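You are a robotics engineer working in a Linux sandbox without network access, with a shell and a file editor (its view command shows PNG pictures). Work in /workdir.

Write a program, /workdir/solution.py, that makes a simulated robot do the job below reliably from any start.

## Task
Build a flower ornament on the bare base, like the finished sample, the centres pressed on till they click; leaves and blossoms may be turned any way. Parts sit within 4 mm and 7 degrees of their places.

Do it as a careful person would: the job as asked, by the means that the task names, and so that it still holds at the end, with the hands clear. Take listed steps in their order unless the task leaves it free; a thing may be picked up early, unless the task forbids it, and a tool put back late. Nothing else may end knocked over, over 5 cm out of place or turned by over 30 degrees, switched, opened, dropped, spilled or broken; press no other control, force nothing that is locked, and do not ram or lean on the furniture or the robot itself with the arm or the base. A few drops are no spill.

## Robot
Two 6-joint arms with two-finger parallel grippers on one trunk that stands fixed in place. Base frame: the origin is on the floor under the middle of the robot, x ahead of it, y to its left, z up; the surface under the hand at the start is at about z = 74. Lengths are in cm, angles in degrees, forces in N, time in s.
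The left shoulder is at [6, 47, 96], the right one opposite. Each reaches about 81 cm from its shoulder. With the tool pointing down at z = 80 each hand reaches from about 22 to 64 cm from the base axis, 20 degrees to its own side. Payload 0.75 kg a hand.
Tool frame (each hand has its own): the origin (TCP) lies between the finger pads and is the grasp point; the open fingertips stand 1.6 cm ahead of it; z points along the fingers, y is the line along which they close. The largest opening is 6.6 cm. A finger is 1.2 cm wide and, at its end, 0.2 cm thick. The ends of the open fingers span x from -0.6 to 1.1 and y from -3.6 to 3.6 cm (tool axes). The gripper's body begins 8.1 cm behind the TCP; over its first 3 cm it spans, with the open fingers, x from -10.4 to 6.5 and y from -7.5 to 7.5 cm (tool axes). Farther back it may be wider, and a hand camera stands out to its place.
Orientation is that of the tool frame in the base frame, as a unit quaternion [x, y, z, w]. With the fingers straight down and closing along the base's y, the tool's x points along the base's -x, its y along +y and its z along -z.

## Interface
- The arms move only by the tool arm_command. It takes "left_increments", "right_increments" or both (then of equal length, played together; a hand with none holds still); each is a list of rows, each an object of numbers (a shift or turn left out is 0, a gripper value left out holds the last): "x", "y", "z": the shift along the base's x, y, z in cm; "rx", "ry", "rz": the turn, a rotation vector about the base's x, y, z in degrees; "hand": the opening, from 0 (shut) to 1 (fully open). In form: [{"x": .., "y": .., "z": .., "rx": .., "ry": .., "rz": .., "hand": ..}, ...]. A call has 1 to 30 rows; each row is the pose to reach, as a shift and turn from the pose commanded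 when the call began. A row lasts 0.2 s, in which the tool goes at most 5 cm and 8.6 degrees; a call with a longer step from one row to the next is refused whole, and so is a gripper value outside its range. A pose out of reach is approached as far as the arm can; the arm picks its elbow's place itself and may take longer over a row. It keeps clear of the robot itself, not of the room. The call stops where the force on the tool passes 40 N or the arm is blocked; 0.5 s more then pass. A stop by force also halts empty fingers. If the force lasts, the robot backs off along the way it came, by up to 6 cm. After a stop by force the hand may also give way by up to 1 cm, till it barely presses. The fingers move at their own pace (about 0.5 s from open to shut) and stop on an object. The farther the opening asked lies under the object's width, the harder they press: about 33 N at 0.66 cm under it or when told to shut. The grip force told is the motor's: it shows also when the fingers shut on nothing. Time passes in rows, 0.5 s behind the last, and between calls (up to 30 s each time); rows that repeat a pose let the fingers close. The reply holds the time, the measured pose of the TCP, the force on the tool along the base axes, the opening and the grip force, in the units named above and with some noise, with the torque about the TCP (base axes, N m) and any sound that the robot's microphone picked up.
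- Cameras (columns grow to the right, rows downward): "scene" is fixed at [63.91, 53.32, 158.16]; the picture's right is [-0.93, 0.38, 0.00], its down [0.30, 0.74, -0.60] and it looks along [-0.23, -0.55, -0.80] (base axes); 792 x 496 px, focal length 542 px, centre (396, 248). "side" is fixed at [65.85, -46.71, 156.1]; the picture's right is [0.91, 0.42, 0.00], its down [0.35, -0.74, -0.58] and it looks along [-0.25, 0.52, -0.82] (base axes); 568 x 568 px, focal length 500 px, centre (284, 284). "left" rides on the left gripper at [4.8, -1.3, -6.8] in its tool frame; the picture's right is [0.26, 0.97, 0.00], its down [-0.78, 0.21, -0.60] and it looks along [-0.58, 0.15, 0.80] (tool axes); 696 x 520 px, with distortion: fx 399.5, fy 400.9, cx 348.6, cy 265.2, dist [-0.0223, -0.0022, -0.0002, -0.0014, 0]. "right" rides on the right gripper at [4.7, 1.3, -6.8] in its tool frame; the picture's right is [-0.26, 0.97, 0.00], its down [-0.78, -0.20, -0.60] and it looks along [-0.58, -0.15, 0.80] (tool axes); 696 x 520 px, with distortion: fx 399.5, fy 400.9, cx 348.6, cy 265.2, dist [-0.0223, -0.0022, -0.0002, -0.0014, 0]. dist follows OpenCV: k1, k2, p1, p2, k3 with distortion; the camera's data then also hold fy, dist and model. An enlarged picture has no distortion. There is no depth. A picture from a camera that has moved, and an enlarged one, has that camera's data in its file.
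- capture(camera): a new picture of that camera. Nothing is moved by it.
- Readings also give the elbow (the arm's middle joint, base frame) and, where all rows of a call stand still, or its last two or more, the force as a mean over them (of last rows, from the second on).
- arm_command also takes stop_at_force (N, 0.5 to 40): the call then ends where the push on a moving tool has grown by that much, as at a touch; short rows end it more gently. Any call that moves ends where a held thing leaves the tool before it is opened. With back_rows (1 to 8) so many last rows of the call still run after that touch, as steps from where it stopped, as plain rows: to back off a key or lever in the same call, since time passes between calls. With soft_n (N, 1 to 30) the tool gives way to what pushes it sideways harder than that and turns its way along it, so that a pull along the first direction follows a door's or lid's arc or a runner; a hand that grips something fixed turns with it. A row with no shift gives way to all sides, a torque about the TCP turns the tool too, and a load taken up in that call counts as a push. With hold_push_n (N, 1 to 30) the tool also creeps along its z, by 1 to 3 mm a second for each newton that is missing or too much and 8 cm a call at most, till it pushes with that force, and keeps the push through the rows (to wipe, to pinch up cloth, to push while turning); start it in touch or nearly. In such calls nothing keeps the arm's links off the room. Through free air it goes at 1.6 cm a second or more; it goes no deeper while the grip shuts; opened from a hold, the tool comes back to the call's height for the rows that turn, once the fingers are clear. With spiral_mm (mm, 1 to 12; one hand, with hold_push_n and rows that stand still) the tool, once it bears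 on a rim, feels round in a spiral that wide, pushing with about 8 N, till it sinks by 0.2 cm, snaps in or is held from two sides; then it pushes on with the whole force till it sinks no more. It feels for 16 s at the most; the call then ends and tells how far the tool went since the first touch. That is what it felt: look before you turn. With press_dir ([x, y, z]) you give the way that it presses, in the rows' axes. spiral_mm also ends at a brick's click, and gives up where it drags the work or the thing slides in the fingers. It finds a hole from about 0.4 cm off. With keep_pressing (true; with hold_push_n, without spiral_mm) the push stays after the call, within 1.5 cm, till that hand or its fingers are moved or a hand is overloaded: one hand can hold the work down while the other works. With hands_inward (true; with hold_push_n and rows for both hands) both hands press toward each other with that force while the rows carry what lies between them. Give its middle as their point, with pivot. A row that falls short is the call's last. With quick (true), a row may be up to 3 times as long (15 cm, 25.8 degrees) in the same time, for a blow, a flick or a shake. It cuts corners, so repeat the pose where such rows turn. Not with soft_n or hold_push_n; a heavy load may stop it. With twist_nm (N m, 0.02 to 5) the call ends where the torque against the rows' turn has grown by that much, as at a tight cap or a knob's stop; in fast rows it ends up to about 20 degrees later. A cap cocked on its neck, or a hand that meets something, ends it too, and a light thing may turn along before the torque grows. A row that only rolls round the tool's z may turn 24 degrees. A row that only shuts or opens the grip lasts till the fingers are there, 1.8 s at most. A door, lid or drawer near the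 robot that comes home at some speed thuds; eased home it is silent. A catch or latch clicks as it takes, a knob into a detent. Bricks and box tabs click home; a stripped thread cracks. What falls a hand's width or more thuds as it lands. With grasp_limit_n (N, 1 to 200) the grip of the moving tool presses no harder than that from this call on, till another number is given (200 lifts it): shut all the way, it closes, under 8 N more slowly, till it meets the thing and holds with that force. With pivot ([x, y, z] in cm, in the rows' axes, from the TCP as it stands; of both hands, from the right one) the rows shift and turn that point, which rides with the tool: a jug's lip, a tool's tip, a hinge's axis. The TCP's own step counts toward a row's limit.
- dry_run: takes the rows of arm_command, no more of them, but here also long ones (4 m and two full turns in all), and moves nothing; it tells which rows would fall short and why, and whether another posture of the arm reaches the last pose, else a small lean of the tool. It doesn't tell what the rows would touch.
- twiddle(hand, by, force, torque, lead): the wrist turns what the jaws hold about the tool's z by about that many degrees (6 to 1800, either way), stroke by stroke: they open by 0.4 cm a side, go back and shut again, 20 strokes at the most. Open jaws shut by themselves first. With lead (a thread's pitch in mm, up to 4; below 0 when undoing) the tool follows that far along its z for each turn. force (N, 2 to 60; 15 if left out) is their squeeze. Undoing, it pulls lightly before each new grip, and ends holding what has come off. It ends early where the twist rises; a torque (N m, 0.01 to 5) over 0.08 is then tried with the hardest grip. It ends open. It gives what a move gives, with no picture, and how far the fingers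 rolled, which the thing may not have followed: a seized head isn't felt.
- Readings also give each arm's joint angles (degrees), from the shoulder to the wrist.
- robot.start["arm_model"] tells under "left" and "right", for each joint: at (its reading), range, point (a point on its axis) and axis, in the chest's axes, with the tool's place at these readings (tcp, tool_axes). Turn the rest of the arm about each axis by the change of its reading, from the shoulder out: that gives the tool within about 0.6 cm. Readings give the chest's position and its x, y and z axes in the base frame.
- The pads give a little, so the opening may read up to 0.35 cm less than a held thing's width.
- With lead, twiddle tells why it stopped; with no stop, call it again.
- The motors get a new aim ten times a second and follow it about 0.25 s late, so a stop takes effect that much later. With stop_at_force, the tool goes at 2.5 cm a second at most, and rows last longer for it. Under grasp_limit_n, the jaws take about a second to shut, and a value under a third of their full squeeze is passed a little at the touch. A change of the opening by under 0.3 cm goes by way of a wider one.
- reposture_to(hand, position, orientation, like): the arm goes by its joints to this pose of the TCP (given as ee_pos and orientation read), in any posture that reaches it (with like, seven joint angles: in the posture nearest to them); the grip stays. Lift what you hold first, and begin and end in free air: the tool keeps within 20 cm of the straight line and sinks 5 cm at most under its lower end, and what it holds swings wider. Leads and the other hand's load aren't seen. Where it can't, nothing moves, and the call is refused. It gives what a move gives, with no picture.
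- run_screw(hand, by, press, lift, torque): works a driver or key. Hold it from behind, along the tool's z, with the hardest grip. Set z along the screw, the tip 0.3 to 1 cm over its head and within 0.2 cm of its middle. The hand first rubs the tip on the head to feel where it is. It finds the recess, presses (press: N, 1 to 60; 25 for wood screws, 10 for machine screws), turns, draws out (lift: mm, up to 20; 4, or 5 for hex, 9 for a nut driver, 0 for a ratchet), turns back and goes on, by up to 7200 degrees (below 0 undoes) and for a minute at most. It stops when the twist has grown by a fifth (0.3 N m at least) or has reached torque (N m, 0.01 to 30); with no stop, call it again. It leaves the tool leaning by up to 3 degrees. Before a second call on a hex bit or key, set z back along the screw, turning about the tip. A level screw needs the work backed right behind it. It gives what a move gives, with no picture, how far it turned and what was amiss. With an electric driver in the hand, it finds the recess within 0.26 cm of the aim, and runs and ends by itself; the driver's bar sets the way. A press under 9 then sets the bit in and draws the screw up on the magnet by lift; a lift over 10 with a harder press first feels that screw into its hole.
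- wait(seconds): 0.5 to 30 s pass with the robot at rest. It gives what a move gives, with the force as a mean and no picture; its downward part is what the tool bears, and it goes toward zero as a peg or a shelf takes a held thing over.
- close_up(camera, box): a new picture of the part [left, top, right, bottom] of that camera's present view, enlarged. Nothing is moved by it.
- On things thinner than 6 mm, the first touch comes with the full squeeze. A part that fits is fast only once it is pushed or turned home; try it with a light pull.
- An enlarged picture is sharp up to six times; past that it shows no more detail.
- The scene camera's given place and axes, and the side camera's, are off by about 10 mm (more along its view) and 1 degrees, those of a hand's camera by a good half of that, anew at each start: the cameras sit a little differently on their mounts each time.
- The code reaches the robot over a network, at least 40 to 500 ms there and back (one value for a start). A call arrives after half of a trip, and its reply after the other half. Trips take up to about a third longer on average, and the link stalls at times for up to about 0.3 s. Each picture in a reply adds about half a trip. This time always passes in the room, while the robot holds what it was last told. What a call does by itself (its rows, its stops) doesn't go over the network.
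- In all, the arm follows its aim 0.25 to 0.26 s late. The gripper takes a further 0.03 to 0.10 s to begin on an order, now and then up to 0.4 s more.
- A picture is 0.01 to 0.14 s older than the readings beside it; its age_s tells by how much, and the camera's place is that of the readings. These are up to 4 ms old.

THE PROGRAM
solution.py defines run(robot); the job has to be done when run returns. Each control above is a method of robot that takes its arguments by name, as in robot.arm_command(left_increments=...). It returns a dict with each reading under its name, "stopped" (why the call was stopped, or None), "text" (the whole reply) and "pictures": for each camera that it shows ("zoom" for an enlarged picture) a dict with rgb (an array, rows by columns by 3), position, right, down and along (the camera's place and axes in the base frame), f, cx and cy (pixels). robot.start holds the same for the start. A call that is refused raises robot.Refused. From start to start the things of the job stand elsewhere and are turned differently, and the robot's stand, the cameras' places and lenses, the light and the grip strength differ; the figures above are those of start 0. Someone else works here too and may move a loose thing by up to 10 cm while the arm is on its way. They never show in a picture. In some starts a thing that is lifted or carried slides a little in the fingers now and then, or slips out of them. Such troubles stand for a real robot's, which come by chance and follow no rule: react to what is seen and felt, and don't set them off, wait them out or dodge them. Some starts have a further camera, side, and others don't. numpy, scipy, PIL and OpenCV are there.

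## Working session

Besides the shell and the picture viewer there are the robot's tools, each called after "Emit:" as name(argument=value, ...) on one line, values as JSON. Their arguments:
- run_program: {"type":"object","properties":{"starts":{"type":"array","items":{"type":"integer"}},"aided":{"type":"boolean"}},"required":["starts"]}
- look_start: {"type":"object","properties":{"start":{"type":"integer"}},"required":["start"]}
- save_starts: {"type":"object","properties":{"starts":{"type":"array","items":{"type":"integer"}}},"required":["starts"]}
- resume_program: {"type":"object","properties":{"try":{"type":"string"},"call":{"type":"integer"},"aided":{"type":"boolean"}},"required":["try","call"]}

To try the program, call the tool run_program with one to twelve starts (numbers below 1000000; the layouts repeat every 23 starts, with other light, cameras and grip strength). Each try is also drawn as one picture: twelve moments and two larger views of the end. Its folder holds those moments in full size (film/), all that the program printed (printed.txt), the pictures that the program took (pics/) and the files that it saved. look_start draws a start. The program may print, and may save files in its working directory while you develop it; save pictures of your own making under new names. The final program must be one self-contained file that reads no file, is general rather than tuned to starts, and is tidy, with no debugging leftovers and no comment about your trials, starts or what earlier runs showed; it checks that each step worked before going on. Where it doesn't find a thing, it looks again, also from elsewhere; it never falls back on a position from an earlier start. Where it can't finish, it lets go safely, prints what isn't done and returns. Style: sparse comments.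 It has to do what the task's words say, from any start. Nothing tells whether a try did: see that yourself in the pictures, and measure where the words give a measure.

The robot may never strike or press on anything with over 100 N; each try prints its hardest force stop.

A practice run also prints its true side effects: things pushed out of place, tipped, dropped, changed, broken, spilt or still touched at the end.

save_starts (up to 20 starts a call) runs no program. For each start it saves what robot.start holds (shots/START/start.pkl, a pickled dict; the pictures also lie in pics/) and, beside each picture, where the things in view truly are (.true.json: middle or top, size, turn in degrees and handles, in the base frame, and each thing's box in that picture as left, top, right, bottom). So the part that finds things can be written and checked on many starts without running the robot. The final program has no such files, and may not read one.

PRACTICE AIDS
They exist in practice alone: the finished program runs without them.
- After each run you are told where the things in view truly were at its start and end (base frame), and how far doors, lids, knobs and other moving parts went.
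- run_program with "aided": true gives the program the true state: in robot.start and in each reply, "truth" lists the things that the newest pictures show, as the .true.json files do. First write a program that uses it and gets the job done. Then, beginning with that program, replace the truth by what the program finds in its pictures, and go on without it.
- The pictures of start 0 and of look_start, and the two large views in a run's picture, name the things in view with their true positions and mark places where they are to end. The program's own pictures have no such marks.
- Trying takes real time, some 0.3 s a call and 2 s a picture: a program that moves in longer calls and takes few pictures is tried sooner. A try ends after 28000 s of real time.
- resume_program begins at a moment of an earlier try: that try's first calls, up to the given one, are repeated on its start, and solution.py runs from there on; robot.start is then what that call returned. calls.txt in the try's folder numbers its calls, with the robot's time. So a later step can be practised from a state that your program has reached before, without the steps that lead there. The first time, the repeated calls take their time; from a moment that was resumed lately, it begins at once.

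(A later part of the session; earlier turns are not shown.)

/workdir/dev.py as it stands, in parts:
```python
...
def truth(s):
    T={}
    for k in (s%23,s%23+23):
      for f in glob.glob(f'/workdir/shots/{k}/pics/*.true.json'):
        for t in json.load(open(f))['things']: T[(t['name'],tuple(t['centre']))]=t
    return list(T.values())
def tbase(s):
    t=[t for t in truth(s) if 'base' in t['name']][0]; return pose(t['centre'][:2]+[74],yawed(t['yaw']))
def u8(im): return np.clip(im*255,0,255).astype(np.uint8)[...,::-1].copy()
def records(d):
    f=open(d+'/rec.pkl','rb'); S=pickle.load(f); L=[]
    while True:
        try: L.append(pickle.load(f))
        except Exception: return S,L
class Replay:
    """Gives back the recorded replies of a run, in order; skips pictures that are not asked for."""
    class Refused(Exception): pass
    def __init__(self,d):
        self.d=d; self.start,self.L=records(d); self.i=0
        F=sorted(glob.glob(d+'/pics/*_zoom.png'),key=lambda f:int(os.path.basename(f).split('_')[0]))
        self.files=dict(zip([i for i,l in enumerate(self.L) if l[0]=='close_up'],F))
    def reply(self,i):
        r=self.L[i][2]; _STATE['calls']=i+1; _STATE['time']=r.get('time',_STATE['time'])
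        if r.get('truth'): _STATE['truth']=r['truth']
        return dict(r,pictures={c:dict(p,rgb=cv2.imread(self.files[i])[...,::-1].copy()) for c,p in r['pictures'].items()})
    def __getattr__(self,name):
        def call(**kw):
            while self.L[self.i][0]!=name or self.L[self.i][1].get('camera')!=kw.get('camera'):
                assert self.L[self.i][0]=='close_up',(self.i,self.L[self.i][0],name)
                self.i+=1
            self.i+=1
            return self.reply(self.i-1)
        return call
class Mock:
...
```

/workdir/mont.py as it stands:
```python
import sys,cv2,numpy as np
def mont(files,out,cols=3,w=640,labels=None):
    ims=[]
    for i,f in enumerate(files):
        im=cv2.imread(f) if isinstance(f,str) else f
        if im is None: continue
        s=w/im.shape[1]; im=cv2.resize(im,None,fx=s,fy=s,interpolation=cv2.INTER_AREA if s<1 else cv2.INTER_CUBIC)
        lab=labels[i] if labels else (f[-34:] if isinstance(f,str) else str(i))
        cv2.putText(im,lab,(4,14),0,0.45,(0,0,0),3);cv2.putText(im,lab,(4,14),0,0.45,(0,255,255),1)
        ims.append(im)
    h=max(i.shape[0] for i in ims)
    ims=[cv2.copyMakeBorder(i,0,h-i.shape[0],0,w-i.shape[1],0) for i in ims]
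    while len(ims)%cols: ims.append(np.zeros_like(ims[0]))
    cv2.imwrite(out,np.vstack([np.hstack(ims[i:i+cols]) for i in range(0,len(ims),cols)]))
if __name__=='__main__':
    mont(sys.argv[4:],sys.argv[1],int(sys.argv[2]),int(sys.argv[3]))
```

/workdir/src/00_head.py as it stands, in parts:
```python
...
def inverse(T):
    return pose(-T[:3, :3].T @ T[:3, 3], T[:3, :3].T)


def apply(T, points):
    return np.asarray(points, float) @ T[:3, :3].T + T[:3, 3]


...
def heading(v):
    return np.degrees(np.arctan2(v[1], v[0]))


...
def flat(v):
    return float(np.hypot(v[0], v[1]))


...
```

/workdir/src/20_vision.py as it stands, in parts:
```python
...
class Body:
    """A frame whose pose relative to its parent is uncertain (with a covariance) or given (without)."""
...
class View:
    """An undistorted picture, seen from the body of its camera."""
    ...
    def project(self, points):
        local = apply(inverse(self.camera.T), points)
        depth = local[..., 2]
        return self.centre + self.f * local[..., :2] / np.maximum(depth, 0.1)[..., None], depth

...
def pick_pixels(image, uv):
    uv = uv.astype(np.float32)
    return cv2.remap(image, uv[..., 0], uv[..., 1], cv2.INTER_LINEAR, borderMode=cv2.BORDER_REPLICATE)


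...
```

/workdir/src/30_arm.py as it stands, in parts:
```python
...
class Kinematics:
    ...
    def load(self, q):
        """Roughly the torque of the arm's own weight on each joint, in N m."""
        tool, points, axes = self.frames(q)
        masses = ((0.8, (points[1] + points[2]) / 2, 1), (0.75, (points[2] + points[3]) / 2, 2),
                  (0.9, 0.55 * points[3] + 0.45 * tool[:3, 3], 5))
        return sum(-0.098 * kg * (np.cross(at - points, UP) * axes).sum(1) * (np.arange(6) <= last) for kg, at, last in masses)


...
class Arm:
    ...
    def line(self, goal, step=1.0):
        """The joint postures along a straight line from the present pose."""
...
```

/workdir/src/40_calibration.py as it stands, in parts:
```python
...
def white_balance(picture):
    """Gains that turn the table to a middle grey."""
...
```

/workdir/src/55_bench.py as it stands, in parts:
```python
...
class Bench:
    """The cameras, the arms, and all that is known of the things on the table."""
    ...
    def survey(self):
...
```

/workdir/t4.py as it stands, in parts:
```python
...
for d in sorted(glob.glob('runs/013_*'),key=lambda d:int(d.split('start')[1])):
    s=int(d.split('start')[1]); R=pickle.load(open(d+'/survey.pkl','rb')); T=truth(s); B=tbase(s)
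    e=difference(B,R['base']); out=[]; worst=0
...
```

View /workdir/start0/pics/000_scene.png

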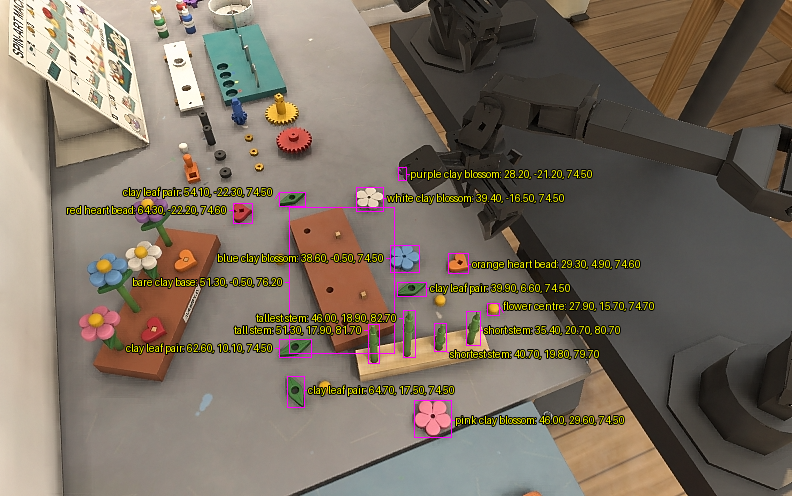

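```bash
cd /workdir && cat > t5.py <<'E'
from dev import *
b=Bench(Mock(0)); k=b.arms[0].kin; print(k.upper,k.fore,k.hand,np.degrees(k.kink),k.shoulder,np.degrees(k.limits))
for s in range(23):
    B=tbase(s); out=[]
    for t in truth(s):
        c=np.array(t['centre']); d=min(flat(c-a.kin.shoulder) for a in b.arms)
        if d>67 and 'base' not in t['name']: out.append('%s(%.0f,%.0f) d%.0f b%s'%(t['name'].replace('clay ','').replace(' ','_'),c[0],c[1],d,apply(inverse(B),c)[:2].round()))
    print(s,'base(%.0f,%.0f,%.0f)'%(B[0,3],B[1,3],heading(B[:3,0])),' '.join(sorted(set(out))))
names={}
for s in range(23):
    for t in truth(s): names.setdefault(t['name'],[]).append(t['centre'])
print({n:len(v) for n,v in names.items()})
E
python3 t5.py
```

```text
30.587595524983655 30.007848973226988 19.965835820220494 11.217106638922413 [ 5.99 47.   96.  ] [[-175.  175.]
 [-104.   70.]
 [   2.  178.]
 [-175.  175.]
 [-105.  126.]
 [-175.  175.]]
0 base(51,-0,-90) leaf_pair(63,10) d68 b[-11.  11.]
1 base(52,7,-94) leaf_pair(64,10) d69 b[-4. 12.]
2 base(45,-6,-90) leaf_pair(66,15) d68 b[-22.  21.]
3 base(56,-5,-114) 
4 base(50,-0,-89) leaf_pair(69,-23) d67 b[23. 18.] white_blossom(66,-7) d72 b[ 7. 15.]
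5 base(51,-9,-89) leaf_pair(66,11) d70 b[-20.  15.] orange_heart_bead(64,-6) d71 b[-3. 13.]
6 base(46,-6,-91) 
7 base(53,-12,-89) flower_centre(64,11) d68 b[-23.  12.] leaf_pair(63,-6) d70 b[-6. 11.] white_blossom(68,-20) d67 b[ 8. 15.]
8 base(46,-6,-90) purple_blossom(58,-2) d68 b[-3. 11.] white_blossom(69,-20) d68 b[15. 22.]
9 base(48,-5,-91) 
10 base(48,5,-90) leaf_pair(61,6) d69 b[-1. 14.]
11 base(57,-6,-87) leaf_pair(69,12) d72 b[-18.  13.] purple_blossom(73,-27) d70 b[21. 15.]
12 base(46,4,96) 
13 base(51,-11,-89) leaf_pair(62,8) d68 b[-19.  11.]
14 base(44,5,-90) red_heart_bead(57,-1) d68 b[ 7. 13.]
15 base(47,6,-92) 
16 base(51,-0,-90) leaf_pair(62,7) d69 b[-8. 11.] purple_blossom(68,-17) d69 b[16. 17.] red_heart_bead(62,-8) d68 b[ 7. 10.]
17 base(51,-1,-90) orange_heart_bead(61,7) d68 b[-8. 10.]
18 base(46,-6,-90) leaf_pair(57,1) d68 b[-7. 10.]
19 base(51,-13,-92) 
20 base(50,1,-87) leaf_pair(66,-8) d72 b[ 9. 16.]
21 base(51,-0,-90) leaf_pair(63,8) d69 b[-8. 12.] leaf_pair(65,-11) d69 b[11. 14.] red_heart_bead(63,-2) d73 b[ 2. 12.]
22 base(51,-10,-90) flower_centre(64,-5) d72 b[-6. 13.] leaf_pair(64,-12) d68 b[ 1. 13.]
{'bare clay base': 23, 'short stem': 23, 'clay leaf pair': 92, 'pink clay blossom': 23, 'tallest stem': 23, 'blue clay blossom': 23, 'shortest stem': 23, 'white clay blossom': 23, 'tall stem': 23, 'purple clay blossom': 23, 'red heart bead': 23, 'orange heart bead': 23, 'flower centre': 23}
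```

```bash
cd /workdir && python3 mont.py v/m.png 3 660 shots/2/pics/000_scene.png shots/4/pics/000_scene.png shots/5/pics/000_scene.png shots/7/pics/000_scene.png shots/8/pics/000_scene.png shots/13/pics/000_scene.png shots/14/pics/000_scene.png shots/19/pics/000_scene.png shots/21/pics/000_scene.png
```

```text
(no output)
```

View /workdir/v/m.png

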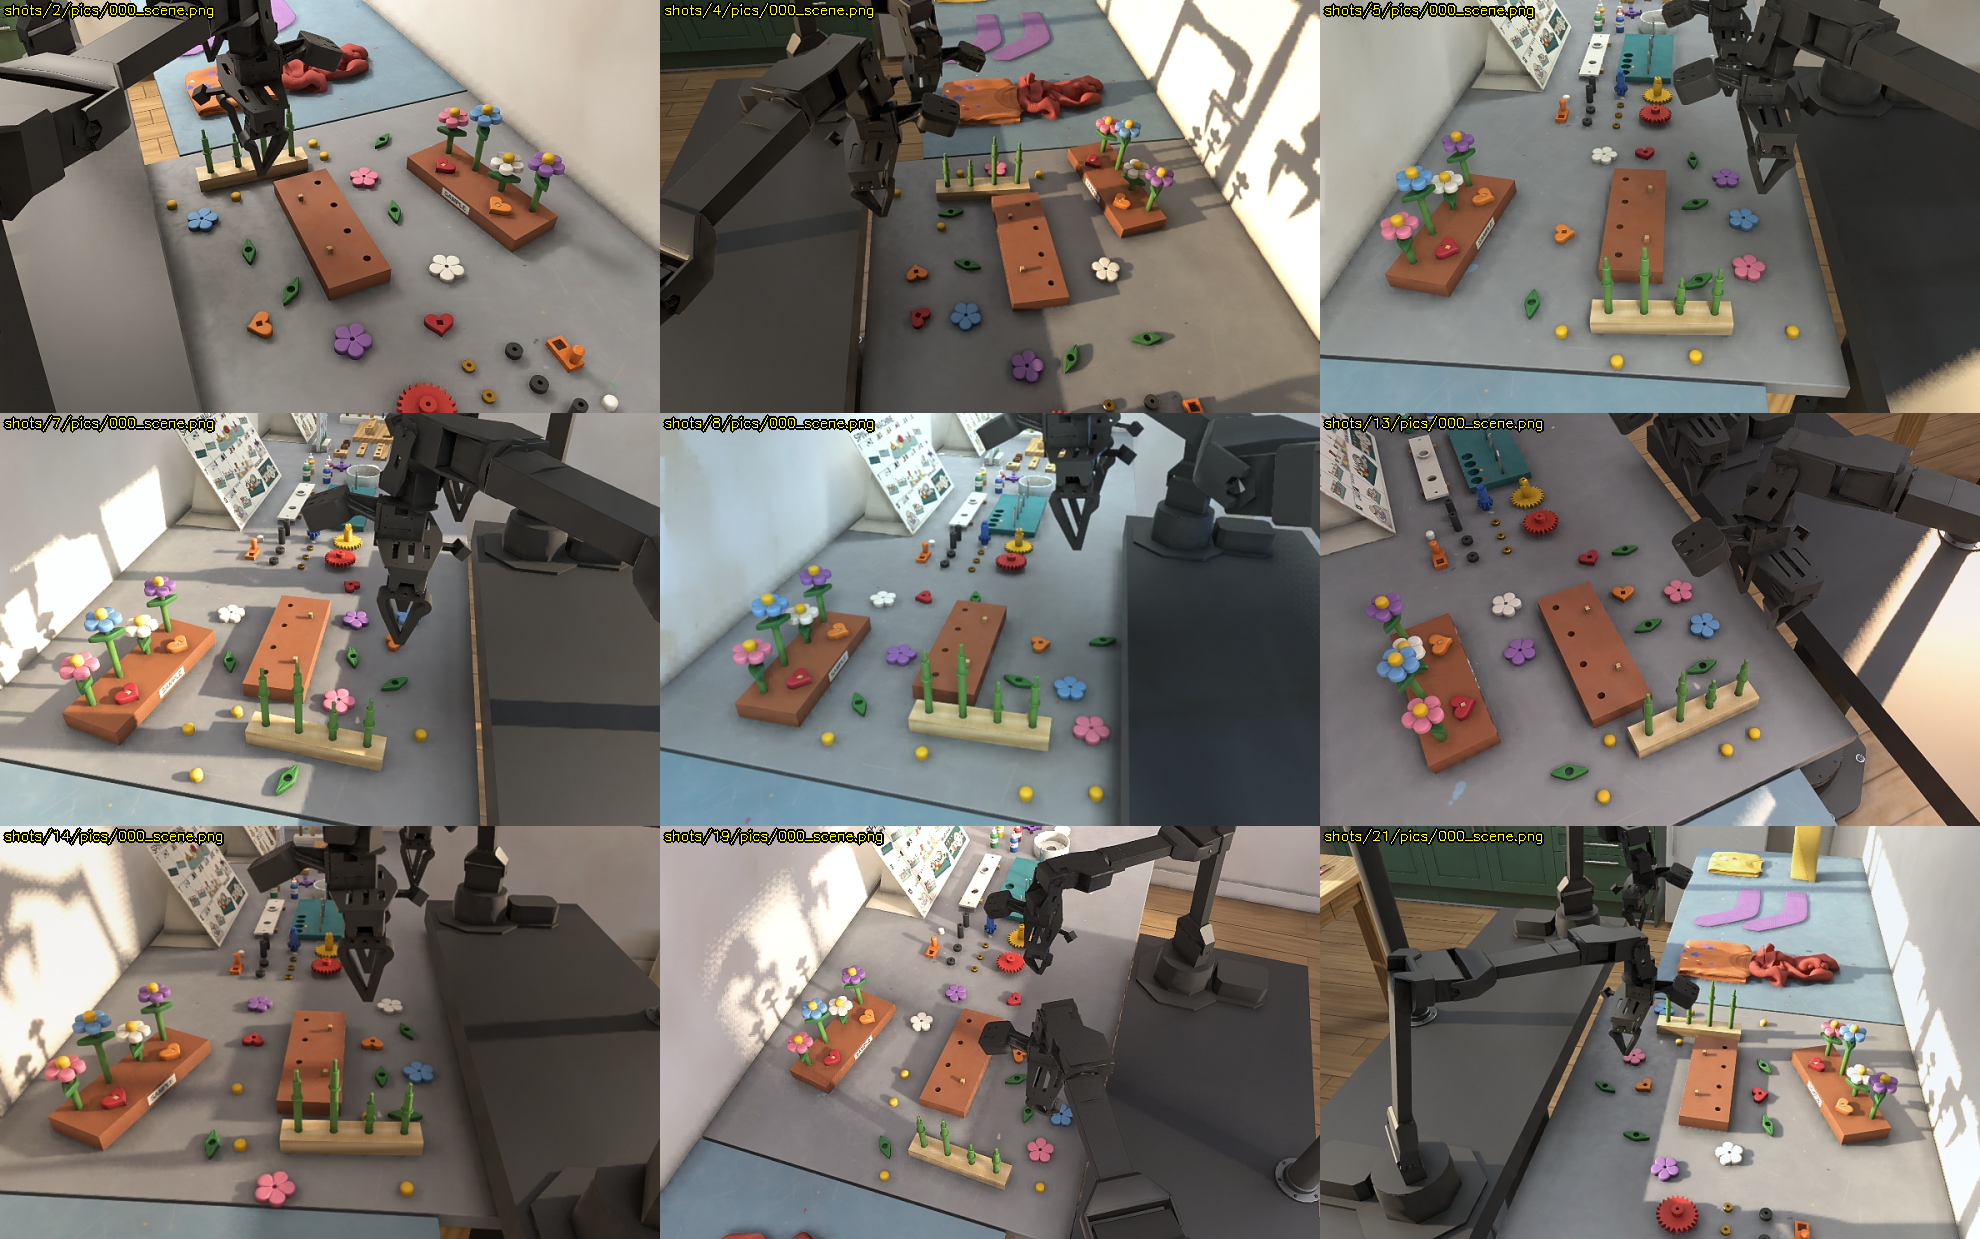

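```bash
cd /workdir && cat > t6.py <<'E'
from dev import *
ims=[]
for s in (1,2,3,4,5,6,7,8,9):
    d='runs/013_start%d'%s; R=pickle.load(open(d+'/survey.pkl','rb')); S,L=records(d); rp=Replay(d)
    for name in R['fixed']:
        i=[i for i,l in enumerate(L) if l[0]=='close_up' and l[1]['camera']==name][0]
        p=rp.reply(i)['pictures']['zoom']; v=View(p,Body(R['fixed'][name]),white_balance(p)); im=u8(v.rgb**0.6)
        for (x,z,c) in ((19,83.3,(0,255,255)),(17,74,(255,255,0)),(16,80,(0,0,255))):
            uv,dd=v.project(np.array([(x,y,z) for y in range(-60,61,4)],float))
            for u in uv: cv2.circle(im,tuple(np.int32(u).tolist()),2,c,-1)
        cv2.imwrite('v/e%d%s.png'%(s,name),im); ims.append('v/e%d%s.png'%(s,name)); print(s,name,R['fixed'][name][:3,3])
print(' '.join(ims))
E
python3 t6.py; python3 mont.py v/m.png 3 660 v/e1scene.png v/e2scene.png v/e3scene.png v/e4scene.png v/e5scene.png v/e6scene.png v/e7scene.png v/e8scene.png v/e9scene.png
```

```text
1 scene [ 17.98 109.51 157.25]
1 side [ 57.33 -51.68 148.14]
2 scene [ 20.79 -70.62 141.67]
2 side [ 81.63  37.   154.55]
3 scene [ 37.19 -66.6  147.81]
3 side [  3.78  35.79 160.58]
4 scene [ 36.03 -59.08 154.54]
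4 side [ 71.85  49.64 151.3 ]
5 scene [ 45.21  64.08 141.57]
5 side [ 15.53 -71.28 140.75]
6 scene [-23.26 -43.77 140.57]
6 side [ 72.69 -60.2  142.07]
7 scene [ 31.93  62.09 137.48]
7 side [  4.85 -66.81 136.39]
8 scene [ 23.28  68.43 131.89]
8 side [  8.82 -64.24 132.1 ]
9 scene [ 36.4  102.01 149.25]
9 side [-53.87 -46.3  148.76]
v/e1scene.png v/e1side.png v/e2scene.png v/e2side.png v/e3scene.png v/e3side.png v/e4scene.png v/e4side.png v/e5scene.png v/e5side.png v/e6scene.png v/e6side.png v/e7scene.png v/e7side.png v/e8scene.png v/e8side.png v/e9scene.png v/e9side.png
```

View /workdir/v/m.png

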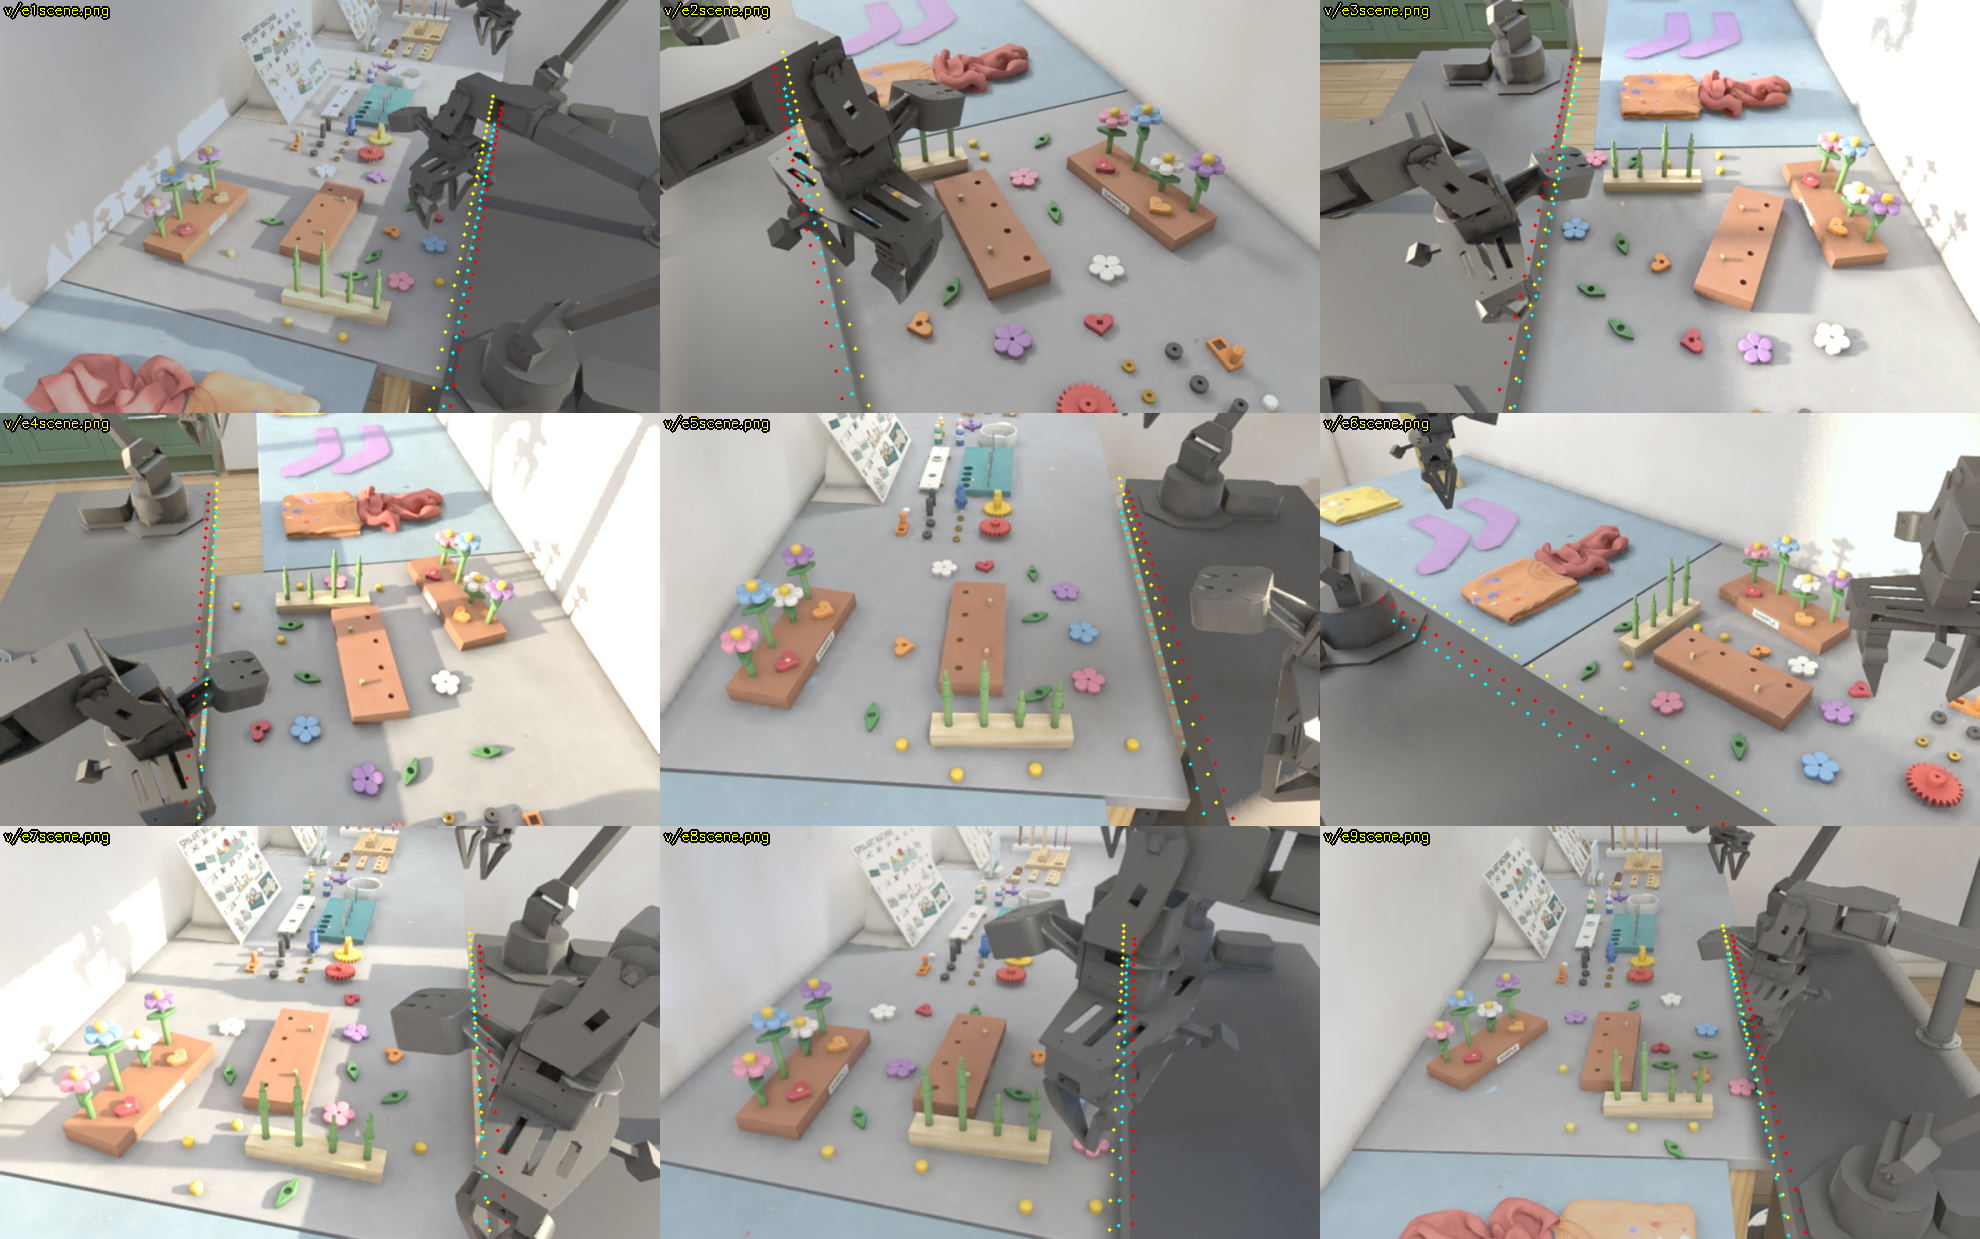

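```bash
cd /workdir && cat > t6.py <<'E'
from dev import *
ims=[]
for s,name,y0,y1 in ((6,'scene',-20,20),(9,'side',-20,20),(5,'scene',-5,25),(1,'side',0,30),(2,'side',-20,10),(4,'side',-25,0),(6,'side',0,30),(3,'side',-25,0),(7,'side',0,25)):
    d='runs/013_start%d'%s; R=pickle.load(open(d+'/survey.pkl','rb')); S,L=records(d); rp=Replay(d)
    i=[i for i,l in enumerate(L) if l[0]=='close_up' and l[1]['camera']==name][0]
    p=rp.reply(i)['pictures']['zoom']; v=View(p,Body(R['fixed'][name]),white_balance(p))
    x,y=np.meshgrid(np.arange(8,26,.04),np.arange(y0,y1,.1)); G=np.stack([x,y,np.full(x.shape,83.3)],-1)
    im=u8(pick_pixels(v.rgb,v.project(G)[0])**0.5); im=cv2.resize(im,(450,200))
    for k in range(8,26): cv2.line(im,((k-8)*25,180),((k-8)*25,200),(0,255,255)); cv2.putText(im,str(k),((k-8)*25,178),0,.35,(0,0,255))
    cv2.putText(im,'%d %s cam x=%.0f z=%.0f'%(s,name,*R['fixed'][name][[0,2],3]),(5,15),0,.5,(0,255,255)); ims.append(im)
cv2.imwrite('v/m.png',np.vstack([np.hstack(ims[i:i+3]) for i in (0,3,6)]))
E
python3 t6.py
```

```text
(no output)
```

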